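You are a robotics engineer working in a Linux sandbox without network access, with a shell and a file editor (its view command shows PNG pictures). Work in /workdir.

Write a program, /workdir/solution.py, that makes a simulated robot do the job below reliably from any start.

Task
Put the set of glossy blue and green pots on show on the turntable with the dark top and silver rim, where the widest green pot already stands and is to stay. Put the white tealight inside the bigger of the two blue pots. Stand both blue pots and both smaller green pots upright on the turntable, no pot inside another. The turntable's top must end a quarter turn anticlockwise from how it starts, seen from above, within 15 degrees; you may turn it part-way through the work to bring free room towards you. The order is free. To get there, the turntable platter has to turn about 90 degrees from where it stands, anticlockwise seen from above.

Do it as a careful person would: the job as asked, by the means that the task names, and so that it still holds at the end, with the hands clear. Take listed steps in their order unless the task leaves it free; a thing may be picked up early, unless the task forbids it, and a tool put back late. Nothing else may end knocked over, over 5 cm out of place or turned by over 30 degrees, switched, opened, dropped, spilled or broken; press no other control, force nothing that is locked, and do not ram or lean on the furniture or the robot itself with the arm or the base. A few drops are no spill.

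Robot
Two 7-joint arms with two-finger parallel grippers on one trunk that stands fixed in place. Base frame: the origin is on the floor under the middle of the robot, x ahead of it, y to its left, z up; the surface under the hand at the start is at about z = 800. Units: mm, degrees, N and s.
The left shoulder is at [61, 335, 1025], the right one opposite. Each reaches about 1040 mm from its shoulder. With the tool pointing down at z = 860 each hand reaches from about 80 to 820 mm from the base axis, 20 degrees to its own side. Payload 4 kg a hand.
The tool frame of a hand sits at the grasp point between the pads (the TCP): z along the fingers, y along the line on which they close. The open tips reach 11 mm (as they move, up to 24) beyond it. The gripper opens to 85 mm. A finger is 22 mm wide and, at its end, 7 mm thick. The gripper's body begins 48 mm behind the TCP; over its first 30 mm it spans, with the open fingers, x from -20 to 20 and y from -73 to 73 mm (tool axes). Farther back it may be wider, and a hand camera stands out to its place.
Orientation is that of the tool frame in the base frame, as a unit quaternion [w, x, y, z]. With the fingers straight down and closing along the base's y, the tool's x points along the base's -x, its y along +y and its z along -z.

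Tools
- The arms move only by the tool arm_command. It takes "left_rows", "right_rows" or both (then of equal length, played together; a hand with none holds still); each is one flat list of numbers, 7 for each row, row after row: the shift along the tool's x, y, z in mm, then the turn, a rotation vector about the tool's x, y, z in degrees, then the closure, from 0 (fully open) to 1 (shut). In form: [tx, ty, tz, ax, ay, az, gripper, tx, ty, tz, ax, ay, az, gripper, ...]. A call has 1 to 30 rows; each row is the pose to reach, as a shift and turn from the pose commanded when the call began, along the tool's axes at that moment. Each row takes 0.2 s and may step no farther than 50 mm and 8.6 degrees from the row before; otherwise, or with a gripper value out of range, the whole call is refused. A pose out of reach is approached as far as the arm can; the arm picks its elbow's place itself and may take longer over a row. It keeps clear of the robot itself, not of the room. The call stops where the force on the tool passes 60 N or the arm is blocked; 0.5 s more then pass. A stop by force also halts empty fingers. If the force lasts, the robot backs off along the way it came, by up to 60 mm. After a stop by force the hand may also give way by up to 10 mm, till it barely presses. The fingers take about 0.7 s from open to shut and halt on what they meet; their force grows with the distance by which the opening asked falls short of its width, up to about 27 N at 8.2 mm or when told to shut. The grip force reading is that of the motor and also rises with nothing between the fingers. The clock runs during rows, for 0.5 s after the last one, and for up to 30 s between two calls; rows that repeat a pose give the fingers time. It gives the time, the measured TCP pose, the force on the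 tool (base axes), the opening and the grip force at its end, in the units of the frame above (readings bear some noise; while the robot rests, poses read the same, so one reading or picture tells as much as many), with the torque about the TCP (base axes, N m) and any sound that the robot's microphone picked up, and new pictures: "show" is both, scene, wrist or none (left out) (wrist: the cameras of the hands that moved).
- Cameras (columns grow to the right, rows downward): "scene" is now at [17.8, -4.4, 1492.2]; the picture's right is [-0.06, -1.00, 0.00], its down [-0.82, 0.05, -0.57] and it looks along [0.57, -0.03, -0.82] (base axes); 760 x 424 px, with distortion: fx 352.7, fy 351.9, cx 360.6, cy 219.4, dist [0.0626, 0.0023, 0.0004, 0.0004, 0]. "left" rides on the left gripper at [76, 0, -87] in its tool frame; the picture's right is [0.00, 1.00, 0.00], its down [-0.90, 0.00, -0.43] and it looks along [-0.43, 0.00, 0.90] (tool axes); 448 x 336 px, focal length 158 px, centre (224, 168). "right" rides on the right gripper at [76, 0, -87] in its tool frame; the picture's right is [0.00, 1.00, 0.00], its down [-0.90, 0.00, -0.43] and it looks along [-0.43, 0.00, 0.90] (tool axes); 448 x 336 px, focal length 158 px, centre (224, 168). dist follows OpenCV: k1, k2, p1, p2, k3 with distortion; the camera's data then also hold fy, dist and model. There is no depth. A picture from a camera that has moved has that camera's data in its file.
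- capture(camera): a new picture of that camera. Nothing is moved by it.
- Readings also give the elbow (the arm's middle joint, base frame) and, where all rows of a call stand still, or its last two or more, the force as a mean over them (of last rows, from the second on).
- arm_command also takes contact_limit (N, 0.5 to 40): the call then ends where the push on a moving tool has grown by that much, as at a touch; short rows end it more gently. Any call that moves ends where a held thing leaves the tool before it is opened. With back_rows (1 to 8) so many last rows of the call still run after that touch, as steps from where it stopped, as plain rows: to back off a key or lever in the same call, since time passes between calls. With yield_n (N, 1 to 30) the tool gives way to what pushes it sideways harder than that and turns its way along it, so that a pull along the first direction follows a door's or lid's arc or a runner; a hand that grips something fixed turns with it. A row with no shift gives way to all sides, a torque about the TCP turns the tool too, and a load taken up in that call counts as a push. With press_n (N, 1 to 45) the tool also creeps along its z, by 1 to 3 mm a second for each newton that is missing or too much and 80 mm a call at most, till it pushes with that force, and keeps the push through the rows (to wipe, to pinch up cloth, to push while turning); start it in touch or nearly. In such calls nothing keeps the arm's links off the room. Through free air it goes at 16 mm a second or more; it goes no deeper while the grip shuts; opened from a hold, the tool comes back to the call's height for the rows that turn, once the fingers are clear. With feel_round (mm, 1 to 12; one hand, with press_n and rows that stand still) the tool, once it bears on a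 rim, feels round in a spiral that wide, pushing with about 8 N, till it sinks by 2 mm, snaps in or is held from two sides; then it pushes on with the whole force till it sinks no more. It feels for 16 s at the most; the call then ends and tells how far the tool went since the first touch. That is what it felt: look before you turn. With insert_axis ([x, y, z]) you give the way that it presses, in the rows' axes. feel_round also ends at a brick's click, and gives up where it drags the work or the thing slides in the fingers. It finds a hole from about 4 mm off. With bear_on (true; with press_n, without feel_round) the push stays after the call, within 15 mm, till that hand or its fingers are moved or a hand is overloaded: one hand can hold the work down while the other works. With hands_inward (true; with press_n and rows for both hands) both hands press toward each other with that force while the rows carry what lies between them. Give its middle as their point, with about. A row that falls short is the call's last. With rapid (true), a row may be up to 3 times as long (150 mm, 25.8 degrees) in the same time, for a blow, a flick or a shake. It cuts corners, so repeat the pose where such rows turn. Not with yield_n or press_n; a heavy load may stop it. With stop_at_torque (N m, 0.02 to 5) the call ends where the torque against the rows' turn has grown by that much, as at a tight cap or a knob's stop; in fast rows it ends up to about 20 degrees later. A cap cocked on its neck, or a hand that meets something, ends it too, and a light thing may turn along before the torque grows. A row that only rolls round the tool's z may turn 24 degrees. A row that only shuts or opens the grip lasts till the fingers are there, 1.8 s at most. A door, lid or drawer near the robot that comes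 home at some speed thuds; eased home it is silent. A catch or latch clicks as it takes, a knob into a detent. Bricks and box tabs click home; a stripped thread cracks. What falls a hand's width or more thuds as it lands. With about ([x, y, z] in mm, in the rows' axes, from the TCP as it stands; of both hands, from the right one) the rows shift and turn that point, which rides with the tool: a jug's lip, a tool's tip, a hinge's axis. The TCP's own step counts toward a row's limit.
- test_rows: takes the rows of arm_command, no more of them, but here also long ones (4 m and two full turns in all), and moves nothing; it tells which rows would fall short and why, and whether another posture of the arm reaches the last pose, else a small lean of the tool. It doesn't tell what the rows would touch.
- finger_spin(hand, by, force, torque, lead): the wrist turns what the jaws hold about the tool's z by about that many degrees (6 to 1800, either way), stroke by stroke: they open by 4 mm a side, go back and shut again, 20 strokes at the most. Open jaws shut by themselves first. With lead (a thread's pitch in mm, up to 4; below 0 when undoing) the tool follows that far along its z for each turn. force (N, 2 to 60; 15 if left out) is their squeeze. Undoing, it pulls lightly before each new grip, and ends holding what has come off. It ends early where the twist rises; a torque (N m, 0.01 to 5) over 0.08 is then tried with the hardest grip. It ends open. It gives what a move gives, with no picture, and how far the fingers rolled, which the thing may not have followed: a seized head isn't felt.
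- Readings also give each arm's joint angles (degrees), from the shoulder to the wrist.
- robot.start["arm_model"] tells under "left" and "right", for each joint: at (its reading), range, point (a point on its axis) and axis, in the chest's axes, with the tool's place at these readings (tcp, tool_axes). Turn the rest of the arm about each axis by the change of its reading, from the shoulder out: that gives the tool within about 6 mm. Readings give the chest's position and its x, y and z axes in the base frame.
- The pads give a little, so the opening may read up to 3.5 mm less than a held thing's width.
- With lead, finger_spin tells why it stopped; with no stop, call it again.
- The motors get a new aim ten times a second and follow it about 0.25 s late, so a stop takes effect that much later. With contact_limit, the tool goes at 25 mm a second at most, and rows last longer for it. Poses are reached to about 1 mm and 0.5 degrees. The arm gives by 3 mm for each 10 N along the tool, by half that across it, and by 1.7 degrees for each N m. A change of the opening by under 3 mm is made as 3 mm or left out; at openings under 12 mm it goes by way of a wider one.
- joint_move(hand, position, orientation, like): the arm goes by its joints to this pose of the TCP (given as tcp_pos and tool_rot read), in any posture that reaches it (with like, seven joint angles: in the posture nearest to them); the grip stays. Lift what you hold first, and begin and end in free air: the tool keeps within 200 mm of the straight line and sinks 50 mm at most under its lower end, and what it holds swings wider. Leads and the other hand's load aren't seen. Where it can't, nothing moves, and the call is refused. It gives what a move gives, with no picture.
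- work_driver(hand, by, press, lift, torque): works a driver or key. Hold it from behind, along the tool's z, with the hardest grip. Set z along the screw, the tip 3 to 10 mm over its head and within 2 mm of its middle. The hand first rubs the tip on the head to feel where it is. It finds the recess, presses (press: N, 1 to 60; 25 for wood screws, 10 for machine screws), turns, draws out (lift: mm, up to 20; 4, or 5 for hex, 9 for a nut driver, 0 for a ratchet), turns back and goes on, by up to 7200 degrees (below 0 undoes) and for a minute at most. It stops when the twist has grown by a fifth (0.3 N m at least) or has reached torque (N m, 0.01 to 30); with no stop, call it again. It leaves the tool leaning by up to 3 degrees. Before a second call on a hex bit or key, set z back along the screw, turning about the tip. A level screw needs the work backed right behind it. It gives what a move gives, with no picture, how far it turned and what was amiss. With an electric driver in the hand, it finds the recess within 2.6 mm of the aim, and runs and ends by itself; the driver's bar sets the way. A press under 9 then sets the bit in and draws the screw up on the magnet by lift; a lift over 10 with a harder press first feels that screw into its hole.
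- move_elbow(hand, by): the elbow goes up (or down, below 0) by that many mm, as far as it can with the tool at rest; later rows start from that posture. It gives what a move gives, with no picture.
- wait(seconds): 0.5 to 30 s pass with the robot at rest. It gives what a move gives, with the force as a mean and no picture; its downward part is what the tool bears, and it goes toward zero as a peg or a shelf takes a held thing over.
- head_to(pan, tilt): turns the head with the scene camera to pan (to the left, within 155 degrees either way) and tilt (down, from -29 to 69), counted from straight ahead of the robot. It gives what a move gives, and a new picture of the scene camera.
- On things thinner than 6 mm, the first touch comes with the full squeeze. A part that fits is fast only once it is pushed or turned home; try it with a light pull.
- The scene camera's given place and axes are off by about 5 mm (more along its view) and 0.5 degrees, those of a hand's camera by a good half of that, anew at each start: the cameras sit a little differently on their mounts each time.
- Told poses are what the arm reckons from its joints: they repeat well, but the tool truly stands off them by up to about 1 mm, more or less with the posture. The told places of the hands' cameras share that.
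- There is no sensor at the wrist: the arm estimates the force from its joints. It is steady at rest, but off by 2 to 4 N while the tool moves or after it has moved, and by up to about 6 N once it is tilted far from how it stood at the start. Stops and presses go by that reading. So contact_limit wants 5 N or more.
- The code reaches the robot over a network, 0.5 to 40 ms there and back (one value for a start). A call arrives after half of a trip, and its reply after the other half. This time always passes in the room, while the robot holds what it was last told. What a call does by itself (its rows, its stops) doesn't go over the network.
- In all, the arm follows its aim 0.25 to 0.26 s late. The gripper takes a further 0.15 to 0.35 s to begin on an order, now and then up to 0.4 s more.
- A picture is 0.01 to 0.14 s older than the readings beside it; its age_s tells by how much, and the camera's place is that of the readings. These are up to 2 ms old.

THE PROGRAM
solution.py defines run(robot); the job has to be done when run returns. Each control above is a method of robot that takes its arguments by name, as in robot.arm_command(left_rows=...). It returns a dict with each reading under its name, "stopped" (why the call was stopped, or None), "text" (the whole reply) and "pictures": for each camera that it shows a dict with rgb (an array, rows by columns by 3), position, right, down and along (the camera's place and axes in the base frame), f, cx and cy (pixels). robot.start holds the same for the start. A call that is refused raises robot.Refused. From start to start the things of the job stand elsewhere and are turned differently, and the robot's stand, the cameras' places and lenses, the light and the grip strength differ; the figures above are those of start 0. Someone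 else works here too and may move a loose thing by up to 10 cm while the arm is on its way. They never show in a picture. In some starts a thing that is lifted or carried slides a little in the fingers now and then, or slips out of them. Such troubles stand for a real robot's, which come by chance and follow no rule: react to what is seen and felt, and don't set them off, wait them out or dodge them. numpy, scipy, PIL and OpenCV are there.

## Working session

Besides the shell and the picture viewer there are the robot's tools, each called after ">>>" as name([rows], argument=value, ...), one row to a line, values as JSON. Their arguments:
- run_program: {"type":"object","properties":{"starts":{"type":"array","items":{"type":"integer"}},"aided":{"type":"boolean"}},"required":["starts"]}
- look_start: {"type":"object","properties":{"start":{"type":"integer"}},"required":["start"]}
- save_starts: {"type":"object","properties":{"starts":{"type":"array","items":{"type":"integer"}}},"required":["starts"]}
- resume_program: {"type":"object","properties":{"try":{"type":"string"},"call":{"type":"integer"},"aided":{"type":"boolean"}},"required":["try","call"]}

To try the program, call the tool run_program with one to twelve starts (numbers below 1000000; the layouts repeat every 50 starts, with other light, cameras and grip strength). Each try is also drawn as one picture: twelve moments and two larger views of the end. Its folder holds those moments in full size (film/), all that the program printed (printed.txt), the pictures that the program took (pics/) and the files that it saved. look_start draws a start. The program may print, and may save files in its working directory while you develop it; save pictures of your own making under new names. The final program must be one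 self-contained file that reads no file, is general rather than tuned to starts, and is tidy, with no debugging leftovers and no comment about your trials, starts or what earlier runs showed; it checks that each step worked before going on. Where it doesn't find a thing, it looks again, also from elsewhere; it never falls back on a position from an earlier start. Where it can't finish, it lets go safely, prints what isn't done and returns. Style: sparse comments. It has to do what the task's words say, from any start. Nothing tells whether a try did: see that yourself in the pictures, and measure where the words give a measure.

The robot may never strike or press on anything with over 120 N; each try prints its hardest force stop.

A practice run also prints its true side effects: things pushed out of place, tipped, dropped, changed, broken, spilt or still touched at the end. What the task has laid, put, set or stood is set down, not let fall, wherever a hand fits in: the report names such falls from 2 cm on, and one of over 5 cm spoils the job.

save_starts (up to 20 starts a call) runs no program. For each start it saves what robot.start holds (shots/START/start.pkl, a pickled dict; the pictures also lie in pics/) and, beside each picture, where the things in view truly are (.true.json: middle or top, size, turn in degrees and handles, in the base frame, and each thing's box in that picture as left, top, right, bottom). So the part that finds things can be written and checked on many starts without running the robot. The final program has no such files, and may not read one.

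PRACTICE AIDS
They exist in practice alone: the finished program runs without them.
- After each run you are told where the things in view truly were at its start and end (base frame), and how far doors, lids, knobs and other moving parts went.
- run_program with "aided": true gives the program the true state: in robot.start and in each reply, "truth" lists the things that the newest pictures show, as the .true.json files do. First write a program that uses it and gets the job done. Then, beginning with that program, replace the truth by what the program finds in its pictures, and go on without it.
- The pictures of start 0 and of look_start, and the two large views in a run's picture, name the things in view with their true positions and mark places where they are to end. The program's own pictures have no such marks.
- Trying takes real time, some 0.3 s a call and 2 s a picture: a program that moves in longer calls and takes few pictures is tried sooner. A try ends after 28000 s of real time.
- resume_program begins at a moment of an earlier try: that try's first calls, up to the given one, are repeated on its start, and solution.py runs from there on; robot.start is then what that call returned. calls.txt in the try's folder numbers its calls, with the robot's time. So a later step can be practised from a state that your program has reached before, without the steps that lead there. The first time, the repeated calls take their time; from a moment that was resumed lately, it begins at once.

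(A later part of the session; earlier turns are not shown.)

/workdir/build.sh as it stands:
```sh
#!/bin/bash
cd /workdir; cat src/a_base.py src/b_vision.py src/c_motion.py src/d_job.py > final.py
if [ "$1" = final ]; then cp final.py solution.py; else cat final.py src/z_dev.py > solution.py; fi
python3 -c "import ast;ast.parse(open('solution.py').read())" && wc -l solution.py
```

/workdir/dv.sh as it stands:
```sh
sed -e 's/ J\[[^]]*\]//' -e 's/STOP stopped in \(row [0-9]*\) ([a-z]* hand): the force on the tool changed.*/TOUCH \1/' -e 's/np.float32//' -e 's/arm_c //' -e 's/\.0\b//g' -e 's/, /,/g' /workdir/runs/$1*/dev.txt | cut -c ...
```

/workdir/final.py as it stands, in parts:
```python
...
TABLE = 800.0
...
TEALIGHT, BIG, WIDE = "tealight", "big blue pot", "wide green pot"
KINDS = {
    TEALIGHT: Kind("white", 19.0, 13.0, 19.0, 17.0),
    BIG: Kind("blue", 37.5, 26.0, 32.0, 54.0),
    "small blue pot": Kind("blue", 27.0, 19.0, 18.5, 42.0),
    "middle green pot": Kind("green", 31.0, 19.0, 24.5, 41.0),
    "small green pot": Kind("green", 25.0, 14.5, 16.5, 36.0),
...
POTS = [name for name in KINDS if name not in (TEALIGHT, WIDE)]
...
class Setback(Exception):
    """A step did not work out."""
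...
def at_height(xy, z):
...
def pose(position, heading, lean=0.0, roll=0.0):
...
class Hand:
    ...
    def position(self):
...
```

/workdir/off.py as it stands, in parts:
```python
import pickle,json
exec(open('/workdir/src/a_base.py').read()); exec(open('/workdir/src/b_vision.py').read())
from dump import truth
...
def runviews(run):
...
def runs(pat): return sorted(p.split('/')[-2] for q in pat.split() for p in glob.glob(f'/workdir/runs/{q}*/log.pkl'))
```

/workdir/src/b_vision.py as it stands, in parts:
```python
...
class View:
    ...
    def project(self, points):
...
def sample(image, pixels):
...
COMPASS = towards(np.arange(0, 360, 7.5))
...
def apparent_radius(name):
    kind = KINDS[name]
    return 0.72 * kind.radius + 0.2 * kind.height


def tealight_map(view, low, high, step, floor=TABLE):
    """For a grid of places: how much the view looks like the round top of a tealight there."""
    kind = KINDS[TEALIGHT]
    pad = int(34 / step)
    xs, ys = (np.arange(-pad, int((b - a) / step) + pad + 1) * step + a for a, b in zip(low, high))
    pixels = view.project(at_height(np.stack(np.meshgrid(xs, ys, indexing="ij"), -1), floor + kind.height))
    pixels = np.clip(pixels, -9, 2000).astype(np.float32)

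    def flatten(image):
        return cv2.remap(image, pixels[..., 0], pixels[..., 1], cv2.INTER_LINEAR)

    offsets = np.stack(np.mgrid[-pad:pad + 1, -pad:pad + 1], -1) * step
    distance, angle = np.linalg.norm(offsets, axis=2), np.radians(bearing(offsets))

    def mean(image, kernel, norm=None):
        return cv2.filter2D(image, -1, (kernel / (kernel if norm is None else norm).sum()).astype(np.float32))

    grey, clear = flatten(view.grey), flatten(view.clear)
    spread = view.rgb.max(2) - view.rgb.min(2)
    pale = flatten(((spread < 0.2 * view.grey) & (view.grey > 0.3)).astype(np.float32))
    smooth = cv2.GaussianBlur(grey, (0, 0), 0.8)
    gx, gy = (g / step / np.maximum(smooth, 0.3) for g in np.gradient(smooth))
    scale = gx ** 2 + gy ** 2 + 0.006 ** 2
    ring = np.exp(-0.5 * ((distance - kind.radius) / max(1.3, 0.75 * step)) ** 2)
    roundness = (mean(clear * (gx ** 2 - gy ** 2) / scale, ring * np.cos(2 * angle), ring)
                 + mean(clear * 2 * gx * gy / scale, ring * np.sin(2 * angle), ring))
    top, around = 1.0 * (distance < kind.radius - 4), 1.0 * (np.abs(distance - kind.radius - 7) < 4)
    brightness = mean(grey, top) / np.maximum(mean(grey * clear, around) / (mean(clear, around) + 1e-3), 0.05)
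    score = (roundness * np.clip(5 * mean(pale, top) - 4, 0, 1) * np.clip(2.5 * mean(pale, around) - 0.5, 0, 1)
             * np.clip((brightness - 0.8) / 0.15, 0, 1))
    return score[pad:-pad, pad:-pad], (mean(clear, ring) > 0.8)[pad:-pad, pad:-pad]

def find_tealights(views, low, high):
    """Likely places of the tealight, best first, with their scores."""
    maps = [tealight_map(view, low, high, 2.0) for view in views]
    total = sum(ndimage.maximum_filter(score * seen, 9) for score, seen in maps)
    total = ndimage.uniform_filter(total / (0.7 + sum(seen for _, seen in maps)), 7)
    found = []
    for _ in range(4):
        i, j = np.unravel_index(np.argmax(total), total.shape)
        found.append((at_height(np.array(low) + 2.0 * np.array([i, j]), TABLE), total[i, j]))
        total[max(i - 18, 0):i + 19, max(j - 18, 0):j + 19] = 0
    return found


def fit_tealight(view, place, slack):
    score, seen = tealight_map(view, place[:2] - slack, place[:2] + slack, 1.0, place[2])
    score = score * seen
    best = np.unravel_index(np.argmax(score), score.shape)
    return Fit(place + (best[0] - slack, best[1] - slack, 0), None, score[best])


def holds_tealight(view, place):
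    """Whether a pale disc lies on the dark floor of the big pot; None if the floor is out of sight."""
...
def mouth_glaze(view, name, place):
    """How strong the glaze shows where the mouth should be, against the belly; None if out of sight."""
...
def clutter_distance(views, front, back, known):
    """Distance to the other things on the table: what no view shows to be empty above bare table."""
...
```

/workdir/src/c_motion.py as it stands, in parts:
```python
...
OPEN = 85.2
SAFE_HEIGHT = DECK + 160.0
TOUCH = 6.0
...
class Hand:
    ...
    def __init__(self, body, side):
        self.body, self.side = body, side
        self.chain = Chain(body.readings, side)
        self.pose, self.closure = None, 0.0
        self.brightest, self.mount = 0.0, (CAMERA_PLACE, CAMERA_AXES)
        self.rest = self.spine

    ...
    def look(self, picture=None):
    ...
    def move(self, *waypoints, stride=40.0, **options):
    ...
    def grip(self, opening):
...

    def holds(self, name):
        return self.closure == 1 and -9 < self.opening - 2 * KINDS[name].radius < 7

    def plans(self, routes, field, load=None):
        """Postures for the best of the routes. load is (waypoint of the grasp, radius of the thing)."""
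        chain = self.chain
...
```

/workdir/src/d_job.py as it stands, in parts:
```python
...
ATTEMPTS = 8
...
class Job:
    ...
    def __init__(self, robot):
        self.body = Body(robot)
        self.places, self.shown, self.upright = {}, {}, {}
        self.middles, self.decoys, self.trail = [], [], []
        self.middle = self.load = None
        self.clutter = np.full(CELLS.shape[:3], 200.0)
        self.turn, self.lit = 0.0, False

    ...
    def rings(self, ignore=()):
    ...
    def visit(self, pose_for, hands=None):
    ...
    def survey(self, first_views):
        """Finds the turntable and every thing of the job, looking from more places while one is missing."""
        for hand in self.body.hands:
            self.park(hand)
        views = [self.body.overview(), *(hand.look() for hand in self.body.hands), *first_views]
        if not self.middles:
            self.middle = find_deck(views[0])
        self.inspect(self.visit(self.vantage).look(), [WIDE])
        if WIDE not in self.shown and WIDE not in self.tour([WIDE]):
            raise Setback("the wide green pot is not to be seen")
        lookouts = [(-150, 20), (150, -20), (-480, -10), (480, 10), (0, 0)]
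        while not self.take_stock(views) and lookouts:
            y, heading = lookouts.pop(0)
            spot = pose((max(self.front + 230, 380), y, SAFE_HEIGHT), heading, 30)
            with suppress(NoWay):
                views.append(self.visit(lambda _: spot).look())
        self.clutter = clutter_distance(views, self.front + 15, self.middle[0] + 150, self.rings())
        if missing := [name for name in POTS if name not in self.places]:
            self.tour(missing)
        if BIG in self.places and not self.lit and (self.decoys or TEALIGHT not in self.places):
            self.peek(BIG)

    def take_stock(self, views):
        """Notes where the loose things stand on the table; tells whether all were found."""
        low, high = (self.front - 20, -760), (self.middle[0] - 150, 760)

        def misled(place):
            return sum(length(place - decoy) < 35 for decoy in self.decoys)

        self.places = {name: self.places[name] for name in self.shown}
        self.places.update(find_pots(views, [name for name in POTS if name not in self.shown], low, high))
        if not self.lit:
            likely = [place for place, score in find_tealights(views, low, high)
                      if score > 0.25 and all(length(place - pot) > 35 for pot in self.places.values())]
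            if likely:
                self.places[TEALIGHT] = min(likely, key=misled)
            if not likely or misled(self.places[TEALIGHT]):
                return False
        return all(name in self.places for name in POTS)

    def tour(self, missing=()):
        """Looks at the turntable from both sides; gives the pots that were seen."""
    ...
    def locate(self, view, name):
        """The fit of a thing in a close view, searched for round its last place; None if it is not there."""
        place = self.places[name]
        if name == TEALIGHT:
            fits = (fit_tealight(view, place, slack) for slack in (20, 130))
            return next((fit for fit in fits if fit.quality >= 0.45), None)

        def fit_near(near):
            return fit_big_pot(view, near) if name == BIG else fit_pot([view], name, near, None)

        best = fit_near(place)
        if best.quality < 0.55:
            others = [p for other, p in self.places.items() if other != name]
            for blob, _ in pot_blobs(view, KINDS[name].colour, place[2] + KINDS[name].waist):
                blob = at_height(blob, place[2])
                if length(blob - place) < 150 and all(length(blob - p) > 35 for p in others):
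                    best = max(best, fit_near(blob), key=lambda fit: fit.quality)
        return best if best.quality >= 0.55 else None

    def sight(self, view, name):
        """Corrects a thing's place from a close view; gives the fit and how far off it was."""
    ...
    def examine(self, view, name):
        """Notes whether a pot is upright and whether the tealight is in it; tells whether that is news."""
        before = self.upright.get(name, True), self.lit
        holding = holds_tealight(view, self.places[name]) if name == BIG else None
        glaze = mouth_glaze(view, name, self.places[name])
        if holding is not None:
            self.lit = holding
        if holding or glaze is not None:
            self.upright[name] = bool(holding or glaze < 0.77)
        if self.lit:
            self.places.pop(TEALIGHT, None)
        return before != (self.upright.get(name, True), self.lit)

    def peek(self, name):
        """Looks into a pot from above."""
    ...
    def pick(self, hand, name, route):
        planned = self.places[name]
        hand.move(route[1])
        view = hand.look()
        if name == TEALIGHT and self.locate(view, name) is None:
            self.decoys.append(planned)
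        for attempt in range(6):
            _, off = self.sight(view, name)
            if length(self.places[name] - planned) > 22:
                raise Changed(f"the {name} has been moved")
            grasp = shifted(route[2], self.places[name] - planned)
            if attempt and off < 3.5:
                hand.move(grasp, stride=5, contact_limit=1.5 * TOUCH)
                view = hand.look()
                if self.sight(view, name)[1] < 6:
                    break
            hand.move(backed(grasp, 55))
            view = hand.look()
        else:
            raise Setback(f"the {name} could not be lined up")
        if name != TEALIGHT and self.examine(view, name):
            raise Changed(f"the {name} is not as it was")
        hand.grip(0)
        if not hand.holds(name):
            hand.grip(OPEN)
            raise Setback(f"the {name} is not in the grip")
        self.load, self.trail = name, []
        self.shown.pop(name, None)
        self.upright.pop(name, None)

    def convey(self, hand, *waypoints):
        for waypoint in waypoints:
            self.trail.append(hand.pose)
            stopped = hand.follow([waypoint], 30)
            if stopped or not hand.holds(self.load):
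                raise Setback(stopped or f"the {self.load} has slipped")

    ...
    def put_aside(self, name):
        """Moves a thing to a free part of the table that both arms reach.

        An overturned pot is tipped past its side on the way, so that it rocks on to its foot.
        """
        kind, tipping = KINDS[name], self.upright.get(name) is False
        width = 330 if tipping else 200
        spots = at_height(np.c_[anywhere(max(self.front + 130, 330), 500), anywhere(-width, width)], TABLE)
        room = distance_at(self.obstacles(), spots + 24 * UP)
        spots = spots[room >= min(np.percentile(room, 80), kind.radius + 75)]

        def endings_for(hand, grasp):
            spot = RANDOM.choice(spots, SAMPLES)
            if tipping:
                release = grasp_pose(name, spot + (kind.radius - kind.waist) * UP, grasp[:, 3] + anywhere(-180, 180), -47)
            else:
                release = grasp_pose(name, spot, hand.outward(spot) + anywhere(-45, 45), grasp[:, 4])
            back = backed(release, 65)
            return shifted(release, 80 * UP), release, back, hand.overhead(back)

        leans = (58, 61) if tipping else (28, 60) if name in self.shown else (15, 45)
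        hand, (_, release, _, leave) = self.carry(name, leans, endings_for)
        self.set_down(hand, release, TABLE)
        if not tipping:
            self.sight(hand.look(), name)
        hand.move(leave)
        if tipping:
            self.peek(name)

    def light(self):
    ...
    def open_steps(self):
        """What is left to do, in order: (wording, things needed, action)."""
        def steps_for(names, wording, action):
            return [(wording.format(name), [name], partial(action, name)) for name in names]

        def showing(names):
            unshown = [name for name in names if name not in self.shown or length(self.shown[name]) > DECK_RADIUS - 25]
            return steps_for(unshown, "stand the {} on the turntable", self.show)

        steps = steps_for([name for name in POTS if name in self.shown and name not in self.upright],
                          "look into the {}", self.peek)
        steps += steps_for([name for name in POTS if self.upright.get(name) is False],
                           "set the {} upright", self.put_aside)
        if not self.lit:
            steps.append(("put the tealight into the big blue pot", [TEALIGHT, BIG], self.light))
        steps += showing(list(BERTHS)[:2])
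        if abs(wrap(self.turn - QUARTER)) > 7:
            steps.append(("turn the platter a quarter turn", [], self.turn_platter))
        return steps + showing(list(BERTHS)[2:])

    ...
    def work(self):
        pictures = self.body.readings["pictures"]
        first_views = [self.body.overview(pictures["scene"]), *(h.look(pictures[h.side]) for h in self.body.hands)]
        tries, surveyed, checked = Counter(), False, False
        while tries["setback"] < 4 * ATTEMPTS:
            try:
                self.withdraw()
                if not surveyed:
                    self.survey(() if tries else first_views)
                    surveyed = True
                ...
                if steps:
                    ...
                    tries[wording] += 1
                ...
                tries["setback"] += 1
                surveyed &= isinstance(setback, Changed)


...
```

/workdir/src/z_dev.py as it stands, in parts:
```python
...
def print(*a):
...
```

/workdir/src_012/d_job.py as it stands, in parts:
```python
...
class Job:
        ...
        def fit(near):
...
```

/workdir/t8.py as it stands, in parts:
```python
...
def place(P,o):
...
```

View /workdir/start0/pics/000_scene.png

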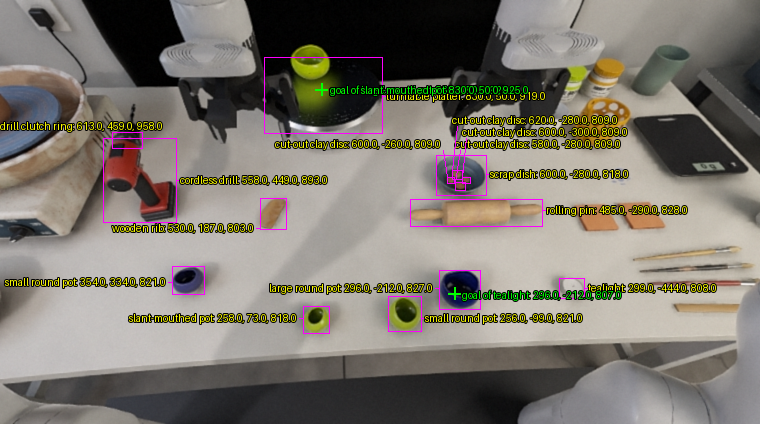

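```bash
cd /workdir; ./dv.sh 016_start10 170 | grep -v '^  #' | sed -n 1,90p
```

```text
   deckfit wide green pot all [955,31.7,925] 0.84
   inspect [880.5,1.5] err [0.5,1.5] turn 0 {'wide gree': [2,-1]}
   survey {'wide green pot': [955,31.7,925],'big blue pot': [332.2,-350.8,800],'small blue pot': [491.7,-45.5,800],'middle green pot': [335.1,-46.6,800],'small green pot'
tipping on purpose small blue pot
   plans left 67 27.6 1.0s
   plans right 119 33.9 0.9s
   route right ['small blue pot'] room [28.7] [[496,-51,823,127,59,0],[402,198,833,245,-47,0]]
   locate small blue pot ([489.2,-45.5,800],0.84,None,'err',[-2.8,1.5],171,'up',0.07)
   locate small blue pot ([489.3,-45.4,800],0.79,None,'err',[-2.7,1.6],171,'up',0.08)
   locate small blue pot ([488.7,-45,800],0.56,None,'err',[-3.3,2],171,'up',0.08)
   plans left 120 50.2 0.1s
   plans right 120 50.4 0.1s
   route right [] room [82.1] [[405,176,1085,92,50,0],[405,176,937,92,50,0]]
   locate small blue pot ([416.5,249.9,800],0.92,None,'err',[-1.5,1.9],-51,'up',0.09)
tipping on purpose middle green pot
   plans left 117 41 0.8s
   plans right 95 44.4 0.6s
   route right ['middle green pot'] room [29.9] [[339,-51,823,132,58,0],[466,-72,836,149,-47,0]]
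   locate middle green pot ([333.3,-46.6,800],0.92,None,'err',[-1.7,1.4],27,'up',0.2)
   locate middle green pot ([333.8,-46.7,800],0.92,None,'err',[-1.2,1.3],27,'up',0.28)
   locate middle green pot ([334.6,-46.9,800],0.81,None,'err',[-0.4,1.1],27,'up',0.42)
   plans left 120 50.8 0.1s
   plans right 120 50.7 0.1s
   route left [] room [105.9] [[426,15,1085,-64,13,0],[426,15,950,-64,13,0]]
   locate middle green pot ([467.5,-65.8,800],0.56,None,'err',[-2.5,0.2],64,'up',1.11)
tipping on purpose small green pot
   plans left 105 39.3 1.1s
   plans right 3 29.7 0.5s
   route left ['small green pot'] room [40.7] [[316,-233,824,-105,58,0],[451,136,831,-147,-47,0]]
   locate small green pot ([316,-246.3,800],0.86,None,'err',[1,-0.3],169,'up',0.6)
   locate small green pot ([316.1,-246.1,800],0.88,None,'err',[1.1,-0.1],169,'up',0.63)
   locate small green pot ([316.4,-246.4,800],0.88,None,'err',[1.4,-0.4],169,'up',0.58)
   plans left 120 50.6 0.1s
   plans right 120 50.5 0.1s
   route left [] room [97.6] [[425,241,1085,-70,10,0],[425,241,952,-70,10,0]]
   locate small green pot ([426.9,128.2,800],0.97,None,'err',[-0.1,1.2],100,'up',0.97)
   plans left 0 [] 0.0s
   plans right 120 39 0.6s
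   route right ['tealight','big blue pot'] room [35.4] [[362,-544,831,43,0,0],[332,-351,910,34,0,0]]
   locate tealight ([363.5,-545,800],0.77,None,'err',[-0.5,1],11,'up',False)
   locate tealight ([363.5,-545,800],0.77,None,'err',[-0.5,1],11,'up',False)
   locate tealight ([363.5,-546,800],0.76,None,'err',[-0.5,0],11,'up',False)
   locate tealight ([363.5,-545,800],0.78,None,'err',[-0.5,1],11,'up',False)
   locate big blue pot ([332.4,-347.4,800],0.91,169,'err',[0.4,1.6],170,'up',0.13)
   locate big blue pot ([331.8,-346,800],0.96,-179,'err',[-0.2,3],170,'up',-1)
   locate big blue pot ([332.3,-347.6,800],0.91,169,'err',[0.3,1.4],170,'up',0.09)
tipping on purpose big blue pot
   plans left 63 34.1 1.0s
   plans right 105 42.4 0.7s
   route right ['big blue pot'] room [37.9] [[332,-350,828,83,58,0],[413,-220,840,132,-47,0]]
   locate big blue pot ([332.1,-346,800],0.91,173,'err',[0.1,3],170,'up',0.88)
   locate big blue pot ([332.1,-346.1,800],0.82,173,'err',[0.1,2.9],170,'up',0.58)
   locate big blue pot ([332.2,-346.6,800],0.91,171,'err',[0.2,2.4],170,'up',0.24)
   plans left 120 50.6 0.1s
   plans right 120 50.3 0.1s
   route left [] room [94.6] [[420,-130,1085,-94,18,0],[420,-130,945,-94,18,0]]
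   locate big blue pot ([453.5,-281.8,800],0.89,-150,'err',[-0.5,0.2],-147,'up',0.29)
   plans left 22 32.5 0.9s
   plans right 1 17.1 0.9s
   route left ['big blue pot'] room [17.3] [[451,-281,828,-26,55,0],[884,-84,953,-26,55,0]]
   locate big blue pot ([454.3,-281.8,800],0.89,-152,'err',[0.3,0.2],-147,'up',0.26)
   locate big blue pot ([453.9,-281.9,800],0.89,-151,'err',[-0.1,0.1],-147,'up',0.1)
   locate big blue pot ([454.8,-282.1,800],0.84,-150,'err',[0.8,-0.1],-147,'up',0.07)
   inspect [880.5,1.5] err [0.5,1.5] turn 0 {'wide gree': [4,-1]}
   locate big blue pot ([886,-85.4,925],0.92,-150,'err',[0,0.6],-148,'up',0.08)
   inspect [881,1.2] err [1.5,1] turn -0.1 {'wide gree': [4,-1],'big blue ': [1,-0]}
   plans left 120 45.9 1.0s
   plans right 120 44.9 0.8s
   route left ['middle green pot'] room [25.4] [[463,-66,824,4,42,0],[801,-41,949,-1,42,0]]
   locate middle green pot ([470.2,-63.6,800],0.59,None,'err',[0.2,2.4],64,'up',1.04)
   locate middle green pot None
Looking again: the middle green pot is not where it was.
   inspect [881,1] err [1,-2.2] turn -0.4 {'wide gree': [3,-1],'big blue ': [-0,1]}
   survey {'wide green pot': [955.7,30.7,925],'big blue pot': [885.9,-86,925],'small blue pot': [416.8,248.7,800],'middle green pot': [472.3,-59.6,800],'small green pot':
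   plans left 120 45.4 0.9s
   plans right 120 45.4 0.8s
   route right ['middle green pot'] room [24.9] [[469,-59,825,-12,34,0],[802,-40,950,-3,34,0]]
   locate middle green pot ([469.8,-65.4,800],0.57,None,'err',[-0.2,0.6],64,'up',1.02)
   locate middle green pot None
Looking again: the middle green pot is not where it was.
   inspect [881.2,1] err [1.5,1] turn -0.2 {'wide gree': [3,-1],'big blue ': [0,1]}
   survey {'wide green pot': [955.8,31,925],'big blue pot': [886.5,-86,925],'small blue pot': [417.2,248.1,800],'middle green pot': [472.8,-60.4,800],'small green pot': [
   plans left 120 44.9 0.8s
   plans right 120 45.2 0.7s
   route right ['middle green pot'] room [25.4] [[470,-58,825,-35,34,0],[802,-41,950,0,34,0]]
   locate middle green pot ([469.1,-65.9,800],0.59,None,'err',[-0.9,0.1],64,'up',1.06)
   locate middle green pot None
Looking again: the middle green pot is not where it was.
   inspect [881,1] err [0.2,1.5] turn 0.3 {'wide gree': [4,-0],'big blue ': [1,1]}
   survey {'wide green pot': [955.3,31.6,925],'big blue pot': [886.9,-85.9,925],'small blue pot': [417.3,249.1,800],'middle green pot': [472,-59.9,800],'small green pot':
```

```bash
cd /workdir; ./dv.sh 016_start9 170 | grep -E 'locate tealight|Looking|Done' | sed -n 1,40p; grep -h 'locate tealight' runs/015*/dev.txt | cut -c1-120
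```

```text
Looking again: the middle green pot has been moved.
   locate tealight ([280.5,-505,800],0.71,None,'err',[-1.5,0],147,'up',False)
   locate tealight ([280.5,-505,800],0.71,None,'err',[-1.5,0],147,'up',False)
   locate tealight ([280.5,-506,800],0.69,None,'err',[-1.5,-1],147,'up',False)
   locate tealight ([281.5,-507,800],0.73,None,'err',[-0.5,-2],147,'up',False)
   locate tealight ([378.1,-162.3,800],0.75,None,'err',[-0.9,-1.3],136,'up',False)
   locate tealight ([377.1,-163.3,800],0.69,None,'err',[-1.9,-2.3],136,'up',False)
   locate tealight ([377.1,-163.3,800],0.69,None,'err',[-1.9,-2.3],136,'up',False)
   locate tealight ([383.1,-159.3,800],0.72,None,'err',[4.1,1.7],136,'up',False)
   locate tealight ([378.1,-162.3,800],0.74,None,'err',[-0.9,-1.3],136,'up',False)
   locate tealight ([383.1,-159.3,800],0.72,None,'err',[4.1,1.7],136,'up',False)
   locate tealight ([377.1,-162.3,800],0.72,None,'err',[-1.9,-1.3],136,'up',False)
   locate tealight ([383.1,-160.3,800],0.71,None,'err',[4.1,0.7],136,'up',False)
Looking again: the tealight could not be lined up.
   locate tealight ([378.8,-162,800],0.8,None,'err',[-0.2,-1],136,'up',False)
   locate tealight ([378.8,-162,800],0.8,None,'err',[-0.2,-1],136,'up',False)
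   locate tealight ([378.8,-162,800],0.8,None,'err',[-0.2,-1],136,'up',False)
   locate tealight ([377.8,-163,800],0.78,None,'err',[-1.2,-2],136,'up',False)
Looking again: something is in the way of the big blue pot.
Looking again: the big blue pot is not as it was.
Looking again: the tealight was not found.
   locate tealight ([372.5,-96,800],0.78,None,'err',[-0.5,-1],-107,'up',False)
   locate tealight ([372.5,-96,800],0.78,None,'err',[-0.5,-1],-107,'up',False)
   locate tealight ([373.5,-95,800],0.75,None,'err',[0.5,0],-107,'up',False)
   locate tealight ([372.5,-97,800],0.77,None,'err',[-0.5,-2],-107,'up',False)
Done; the platter has turned 92 degrees.
   locate tealight ([233.5, -250.0, 800.0], 0.69, None, 'err', [0.5, 0.0], 169.0, 'up', False)
   locate tealight ([233.5, -250.0, 800.0], 0.69, None, 'err', [0.5, 0.0], 169.0, 'up', False)
   locate tealight ([233.5, -250.0, 800.0], 0.73, None, 'err', [0.5, 0.0], 169.0, 'up', False)
   locate tealight ([232.5, -252.0, 800.0], 0.79, None, 'err', [-0.5, -2.0], 169.0, 'up', False)
   locate tealight ([383.0, -80.0, 800.0], 0.69, None, 'err', [0.0, 0.0], 146.0, 'up', False)
   locate tealight ([383.0, -80.0, 800.0], 0.69, None, 'err', [0.0, 0.0], 146.0, 'up', False)
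   locate tealight ([384.0, -80.0, 800.0], 0.68, None, 'err', [1.0, 0.0], 146.0, 'up', False)
   locate tealight ([384.0, -81.0, 800.0], 0.75, None, 'err', [1.0, -1.0], 146.0, 'up', False)
   locate tealight ([400.5, -329.0, 800.0], 0.78, None, 'err', [-0.5, 0.0], 88.0, 'up', False)
   locate tealight ([400.5, -329.0, 800.0], 0.78, None, 'err', [-0.5, 0.0], 88.0, 'up', False)
   locate tealight ([400.5, -328.0, 800.0], 0.78, None, 'err', [-0.5, 1.0], 88.0, 'up', False)
   locate tealight ([400.5, -328.0, 800.0], 0.8, None, 'err', [-0.5, 1.0], 88.0, 'up', False)
   locate tealight ([361.5, -203.0, 800.0], 0.74, None, 'err', [0.5, -1.0], 85.0, 'up', False)
   locate tealight ([361.5, -203.0, 800.0], 0.74, None, 'err', [0.5, -1.0], 85.0, 'up', False)
   locate tealight ([360.5, -204.0, 800.0], 0.71, None, 'err', [-0.5, -2.0], 85.0, 'up', False)
   locate tealight ([360.5, -204.0, 800.0], 0.77, None, 'err', [-0.5, -2.0], 85.0, 'up', False)
   locate tealight ([253.0, -169.0, 800.0], 0.73, None, 'err', [1.0, -1.0], -125.0, 'up', False)
   locate tealight ([253.0, -169.0, 800.0], 0.73, None, 'err', [1.0, -1.0], -125.0, 'up', False)
   locate tealight ([253.0, -168.0, 800.0], 0.74, None, 'err', [1.0, 0.0], -125.0, 'up', False)
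   locate tealight ([251.0, -254.0, 800.0], 0.77, None, 'err', [1.0, 0.0], -126.0, 'up', False)
   locate tealight ([250.0, -254.0, 800.0], 0.7, None, 'err', [0.0, 0.0], -126.0, 'up', False)
   locate tealight ([250.0, -255.0, 800.0], 0.75, None, 'err', [0.0, -1.0], -126.0, 'up', False)
   locate tealight ([250.0, -255.0, 800.0], 0.75, None, 'err', [0.0, -1.0], -126.0, 'up', False)
   locate tealight ([250.0, -255.0, 800.0], 0.76, None, 'err', [0.0, -1.0], -126.0, 'up', False)
   locate tealight ([251.0, -256.0, 800.0], 0.77, None, 'err', [1.0, -2.0], -126.0, 'up', False)
```

```bash
cd /workdir; cp -r src src_016; cat > t23.py <<'E'
exec(open('off.py').read())
def tmap(view, low, high, step, z):
    return tealight_map(view, low, high, step, z-17)
rows=[]
for r in runs('012 013 014 015 016'):
    for i,d,v,T in runviews(r):
        for n,f in d.get('wanted',[]):
            if n==TEALIGHT and n in T:
                c=np.array(T[n]['centre'],float); c[2]=800
                if d[d['cam']+'_w']<80: continue
                p=c+(3,-4,0)
                a,sa=tmap(v,p[:2]-20,p[:2]+20,1.0,817); b,sb=tmap(v,p[:2]-20,p[:2]+20,1.0,801)
                out=[]
                for sc in (a*sa,(a+0.5*b)*sa,(a+b)*sa):
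                    k=np.unravel_index(np.argmax(sc),sc.shape); e=p[:2]+k-20-c[:2]
                    out+= [np.hypot(*e),sc[k]]
                rows.append(out+[v.position[2]])
                if max(out[::2])>3: print(r,i,np.round(out,2),round(v.position[2]))
R=np.array(rows); print(len(R),R.mean(0),R.max(0),R.min(0))
E
python3 t23.py
```

```text
012_start11 7 [6.08 0.67 1.   1.   1.   1.4 ] 999
012_start11 10 [1.41 0.68 1.41 0.75 7.28 1.  ] 919
012_start2 6 [0.   0.68 0.   0.78 8.06 0.91] 919
012_start3 5 [1.41 0.7  1.   0.92 4.47 1.15] 969
012_start3 6 [3.61 0.72 3.61 0.96 3.61 1.21] 914
012_start4 6 [1.   0.7  0.   0.78 8.54 0.95] 918
015_start1 9 [0.   0.73 0.   0.91 7.62 1.16] 974
015_start1 10 [2.24 0.77 3.16 0.93 3.16 1.1 ] 918
015_start6 6 [2.24 0.8  1.41 0.95 5.66 1.1 ] 914
015_start7 6 [1.   0.77 3.16 0.99 3.16 1.25] 916
015_start7 14 [2.   0.77 2.24 0.9  5.   1.08] 917
016_start10 18 [1.   0.79 0.   0.95 5.83 1.12] 917
016_start9 17 [2.83 0.68 5.   0.94 5.83 1.26] 993
016_start9 17 [2.83 0.68 5.   0.94 5.83 1.26] 993
016_start9 18 [4.47 0.71 5.   1.   6.32 1.3 ] 968
016_start9 19 [1.41 0.74 5.66 1.   6.32 1.35] 968
016_start9 20 [4.47 0.72 4.47 1.   4.47 1.29] 968
016_start9 21 [2.24 0.72 5.   0.99 6.32 1.33] 969
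016_start9 22 [4.12 0.71 4.47 0.96 6.32 1.27] 968
016_start9 30 [2.24 0.77 2.83 0.93 3.61 1.1 ] 912
016_start9 50 [1.   0.77 5.   0.92 5.   1.1 ] 913
82 [  1.4    0.73   1.38   0.96   1.97   1.22 972.71] [   6.08    0.8     5.66    1.11    8.54    1.51 1023.28] [  0.     0.61   0.     0.75   0.     0.91 912.04]
```

```bash
cd /workdir; cat > t24.py <<'E'
exec(open('off.py').read())
want={'016_start9':[17,18,19,22,50],'012_start11':[7,10],'012_start3':[6],'012_start2':[6],'015_start7':[6]}
ims=[]
for r,ks in want.items():
    for i,d,v,T in runviews(r):
        if i in ks:
            c=np.array(T[TEALIGHT]['centre'],float); print(r,i,T[TEALIGHT])
            m=v.project(c).round().astype(int); S=6; h=40
            pad=cv2.copyMakeBorder(d['rgb'],h,h,h,h,cv2.BORDER_CONSTANT)
            im=cv2.resize(pad[m[1]:m[1]+2*h,m[0]:m[0]+2*h],None,fx=S/1.5,fy=S/1.5,interpolation=cv2.INTER_CUBIC)
            for z,col in((816,(255,0,0)),(800,(0,0,255))):
                for p in (v.project(at_height(c[:2]+19*COMPASS[::3],z))-m+h+0.5)*S/1.5: cv2.circle(im,tuple(p.round().astype(int).tolist()),1,col,-1)
            ims.append(im)
a=np.vstack([np.hstack(ims[:5]),np.hstack(ims[5:10])]); cv2.imwrite('v/s.png',a[...,::-1])
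E
python3 t24.py | cut -c1-200
```

```text
016_start9 17 {'name': 'tealight', 'centre': [379.0, -161.0, 808.0], 'size': [38.0, 38.0, 17.0], 'yaw': 136.0, 'tilt': 0, 'foot_top_z': [800.0, 817.0]}
016_start9 18 {'name': 'tealight', 'centre': [379.0, -161.0, 808.0], 'size': [38.0, 38.0, 17.0], 'yaw': 136.0, 'tilt': 0, 'foot_top_z': [800.0, 817.0]}
016_start9 19 {'name': 'tealight', 'centre': [379.0, -161.0, 808.0], 'size': [38.0, 38.0, 17.0], 'yaw': 136.0, 'tilt': 0, 'foot_top_z': [800.0, 817.0]}
016_start9 22 {'name': 'tealight', 'centre': [379.0, -161.0, 808.0], 'size': [38.0, 38.0, 17.0], 'yaw': 136.0, 'tilt': 0, 'foot_top_z': [800.0, 817.0]}
016_start9 50 {'name': 'tealight', 'centre': [373.0, -95.0, 808.0], 'size': [38.0, 38.0, 17.0], 'yaw': -107.0, 'tilt': 0, 'foot_top_z': [800.0, 817.0]}
012_start11 7 {'name': 'tealight', 'centre': [444.0, -182.0, 808.0], 'size': [38.0, 38.0, 17.0], 'yaw': 49.0, 'tilt': 0, 'foot_top_z': [800.0, 817.0]}
012_start11 10 {'name': 'tealight', 'centre': [444.0, -182.0, 808.0], 'size': [38.0, 38.0, 17.0], 'yaw': 49.0, 'tilt': 0, 'foot_top_z': [800.0, 817.0]}
012_start3 6 {'name': 'tealight', 'centre': [222.0, -510.0, 808.0], 'size': [38.0, 38.0, 17.0], 'yaw': 130.0, 'tilt': 0, 'foot_top_z': [800.0, 817.0]}
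012_start2 6 {'name': 'tealight', 'centre': [452.0, -257.0, 808.0], 'size': [38.0, 38.0, 17.0], 'yaw': 74.0, 'tilt': 0, 'foot_top_z': [800.0, 817.0]}
015_start7 6 {'name': 'tealight', 'centre': [250.0, -254.0, 808.0], 'size': [38.0, 38.0, 17.0], 'yaw': -126.0, 'tilt': 0, 'foot_top_z': [800.0, 817.0]}
```

View /workdir/v/s.png

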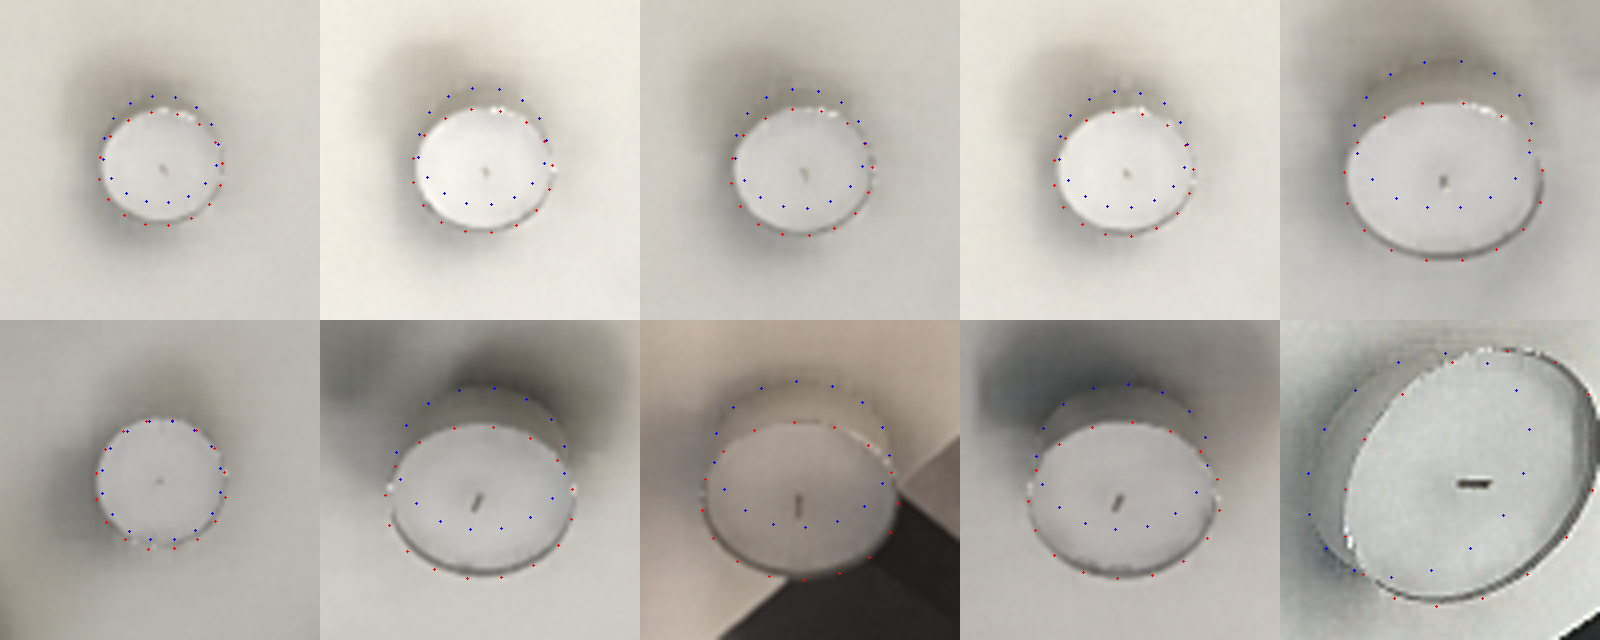

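```bash
cd /workdir; cat > t23.py <<'E'
exec(open('off.py').read())
src=open('src/b_vision.py').read()
a=src.index('def tealight_map'); b=src.index('def find_tealights')
F={}
for e in (0.006,0.012,0.02,0.035):
    g=dict(globals()); exec(src[a:b].replace('0.006',str(e)),g); F[e]=g['tealight_map']
rows=[]; neg=[]
for r in runs('00[4-9] 01'):
    try: V=list(runviews(r))
    except Exception as ex: continue
    for i,d,v,T in V:
        n=TEALIGHT
        if n in T and d[d['cam']+'_w']>80 and T[n]['centre'][2]<810:
                c=np.array(T[n]['centre'],float); c[2]=800
                if np.linalg.norm(v.position-c)>260 or v.position[2]>1030 or sample(v.clear,v.project(c[None]))[0]<1: continue
                p=c+(3,-4,0)
                out=[]; ng=[]
                for f in F.values():
                    sc,sa=f(v,p[:2]-130,p[:2]+130,1.0); sc=sc*sa
                    k=np.unravel_index(np.argmax(sc),sc.shape); e=p[:2]+k-130-c[:2]
                    out+= [np.hypot(*e),sc[k]]
                    sc[100:160,100:160]=0; ng.append(sc.max())
                rows.append(out+[v.position[2]]); neg.append(ng)
                if max(out[::2])>3: print(r,i,np.round(out,2),round(v.position[2]))
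R=np.array(rows); print(len(R),R.mean(0),R.max(0),R.min(0),np.max(neg,0),sep='\n')
E
time python3 t23.py
```

```text
012_start1 4 [116.36   0.36  12.17   0.28 116.76   0.26 116.76   0.23] 1019
012_start1 5 [107.42   0.32 115.94   0.27 115.11   0.26 115.11   0.24] 991
012_start11 7 [6.08 0.67 1.   0.6  1.   0.54 1.   0.45] 999
012_start3 6 [3.61 0.72 3.61 0.67 3.61 0.61 2.24 0.52] 914
015_start1 4 [113.22   0.35 115.88   0.31 115.88   0.28 114.24   0.25] 1014
016_start9 18 [4.47 0.71 2.24 0.65 2.24 0.59 2.24 0.48] 968
016_start9 20 [4.47 0.72 2.24 0.66 2.24 0.6  2.24 0.5 ] 968
016_start9 22 [4.12 0.71 1.41 0.65 2.24 0.59 2.24 0.49] 968
73
[  6.     0.72   4.54   0.68   5.94   0.62   5.92   0.52 968.11]
[ 116.36    0.8   115.94    0.76  116.76    0.71  116.76    0.62 1023.28]
[  0.     0.32   0.     0.27   0.     0.26   0.     0.23 912.04]
[0.43 0.4  0.37 0.34]
real	0m49.633s
user	0m49.087s
sys	0m1.128s
```

```bash
cd /workdir; cat > ed1.py <<'E'
import re
def sub(path, pairs):
    s=open(path).read()
    for a,b in pairs:
        assert s.count(a)==1,(path,s.count(a),a)
        s=s.replace(a,b)
    open(path,'w').write(s)
E
cat > e.py <<'E'
from ed1 import sub
sub('src/b_vision.py',[
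('def tealight_map(view, low, high, step, floor=TABLE):\n    """For a grid of places: how much the view looks like the round top of a tealight there."""',
 'def tealight_map(view, low, high, step, faint):\n    """For a grid of places: how much the view shows a tealight\'s round top there. Faint edges count less."""'),
('-1), floor + kind.height))','-1), TABLE + kind.height))'),
('0.006 ** 2','faint ** 2'),
('tealight_map(view, low, high, 2.0)','tealight_map(view, low, high, 2.0, 0.006)'),
('place[:2] + slack, 1.0, place[2])','place[:2] + slack, 1.0, 0.02)'),
])
sub('src/d_job.py',[
('self.places, self.shown, self.upright = {}, {}, {}','self.places, self.shown, self.upright = {}, {}, dict.fromkeys(POTS, True)'),
('''        if BIG in self.places and not self.lit and (self.decoys or TEALIGHT not in self.places):
            self.peek(BIG)
''',''),
('''        while not self.take_stock(views) and lookouts:
            y, heading = lookouts.pop(0)
            spot = pose((max(self.front + 230, 380), y, SAFE_HEIGHT), heading, 30)
            with suppress(NoWay):
                views.append(self.visit(lambda _: spot).look())
        self.clutter = clutter_distance(views, self.front + 15, self.middle[0] + 150, self.rings())
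        if missing := [name for name in POTS if name not in self.places]:
            self.tour(missing)
''','''        while not self.take_stock(views, self.middle[0] - 150) and lookouts:
            y, heading = lookouts.pop(0)
            spot = pose((max(self.front + 230, 380), y, SAFE_HEIGHT), heading, 30)
            with suppress(NoWay):
                views.append(self.visit(lambda _: spot).look())
        missing = {name for name in POTS if name not in self.places}
        if missing and missing - self.tour(missing):
            self.take_stock(views, self.middle[0] + 60)
        self.clutter = clutter_distance(views, self.front + 15, self.middle[0] + 150, self.rings())
'''),
('''    def take_stock(self, views):
        """Notes where the loose things stand on the table; tells whether all were found."""
        low, high = (self.front - 20, -760), (self.middle[0] - 150, 760)
''','''    def take_stock(self, views, back):
        """Notes where the loose things stand on the table, as far as back; tells whether all were found."""
        low, high = (self.front - 20, -760), (back, 760)
'''),
('if fit.quality >= 0.45), None)','if fit.quality >= 0.42), None)'),
('''        best = fit_near(place)
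        if best.quality < 0.55:
''','''        best = fit_near(place)
        if best.quality < 0.55:
'''),
('''        return best if best.quality >= 0.55 else None
''','''        # A pot that may be lying on its side fits the upright outline only roughly.
        return best if best.quality >= (0.55 if self.upright.get(name) else 0.25) else None
'''),
('''        before = self.upright.get(name, True), self.lit
        holding = holds_tealight(view, self.places[name]) if name == BIG else None
        glaze = mouth_glaze(view, name, self.places[name])
        if holding is not None:
            self.lit = holding
        if holding or glaze is not None:
            self.upright[name] = bool(holding or glaze < 0.77)
        if self.lit:
            self.places.pop(TEALIGHT, None)
        return before != (self.upright.get(name, True), self.lit)
''','''        before = self.upright.get(name), self.lit
        holding = holds_tealight(view, self.places[name]) if name == BIG else False
        glaze = mouth_glaze(view, name, self.places[name])
        if holding is None:
            return False
        if name == BIG:
            self.lit = holding
        if holding or glaze is not None:
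            self.upright[name] = bool(holding or glaze < 0.77)
        if self.lit:
            self.places.pop(TEALIGHT, None)
        return before != (self.upright.get(name), self.lit)
'''),
('''                hand.move(grasp, stride=5, contact_limit=1.5 * TOUCH)
                view = hand.look()
                if self.sight(view, name)[1] < 6:
                    break
''','''                hand.move(grasp, stride=5, contact_limit=1.5 * TOUCH)
                view = hand.look()
                if overturned or self.sight(view, name)[1] < 6:
                    break
'''),
('''        planned = self.places[name]
        hand.move(route[1])
''','''        planned, overturned = self.places[name], self.upright.get(name) is False
        hand.move(route[1])
'''),
('if attempt and off < 3.5:','if attempt and off < (6 if overturned else 3.5):'),
('if name != TEALIGHT and self.examine(view, name):','if name != TEALIGHT and not overturned and self.examine(view, name):'),
('''        steps = steps_for([name for name in POTS if name in self.shown and name not in self.upright],
''','''        steps = steps_for([name for name in POTS if name in self.places and name not in self.upright],
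'''),
('''        while tries["setback"] < 4 * ATTEMPTS:
            try:
''','''        while tries["setback"] < 4 * ATTEMPTS:
            needed = []
            try:
'''),
('''                surveyed &= isinstance(setback, Changed)
''','''                if not isinstance(setback, Changed):
                    surveyed = False
                    self.upright = {name: known for name, known in self.upright.items() if name not in needed}
'''),
])
sub('src/c_motion.py',[
('''        return self.closure == 1 and -9 < self.opening - 2 * KINDS[name].radius < 7
''','''        kind = KINDS[name]
        narrowest = 2 * kind.radius if name == TEALIGHT else kind.height
        return self.closure == 1 and narrowest - 9 < self.opening < 2 * kind.radius + 7
'''),
])
E
python3 e.py && ./build.sh
```

```text
1559 solution.py
```

```bash
cd /workdir; cat > e.py <<'E'
from ed1 import sub
sub('src/c_motion.py',[
('''    def holds(self, name):
        kind = KINDS[name]
        narrowest = 2 * kind.radius if name == TEALIGHT else kind.height
        return self.closure == 1 and narrowest - 9 < self.opening < 2 * kind.radius + 7
''','''    def take(self, narrowest, widest):
        """Shuts the fingers; tells whether they found something of that width."""
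        self.grip(0)
        self.held_width = self.opening
        return narrowest < self.opening < widest

    def holds(self):
        return self.closure == 1 and self.opening > self.held_width - 7
'''),
('self.pose, self.closure = None, 0.0','self.pose, self.closure, self.held_width = None, 0.0, OPEN'),
])
sub('src/d_job.py',[
('''        hand.grip(0)
        if not hand.holds(name):
            hand.grip(OPEN)
''','''        kind = KINDS[name]
        if not hand.take((kind.height if overturned else 2 * kind.radius) - 9, 2 * kind.radius + 7):
            hand.grip(OPEN)
'''),
('not hand.holds(self.load)','not hand.holds()'),
('''        if not hand.holds(name):
            raise Setback(f"the {name} has slipped")''','''        if not hand.holds():
            raise Setback(f"the {name} has slipped")'''),
('''            hand.grip(0)
            if not 6 < hand.opening < 17:
''','''            if not hand.take(6, 17):
'''),
('''        if not tipping:
            self.sight(hand.look(), name)
        hand.move(leave)
        if tipping:
            self.peek(name)
''','''        hand.move(leave)
'''),
])
E
python3 e.py && ./build.sh
```

```text
1558 solution.py
```

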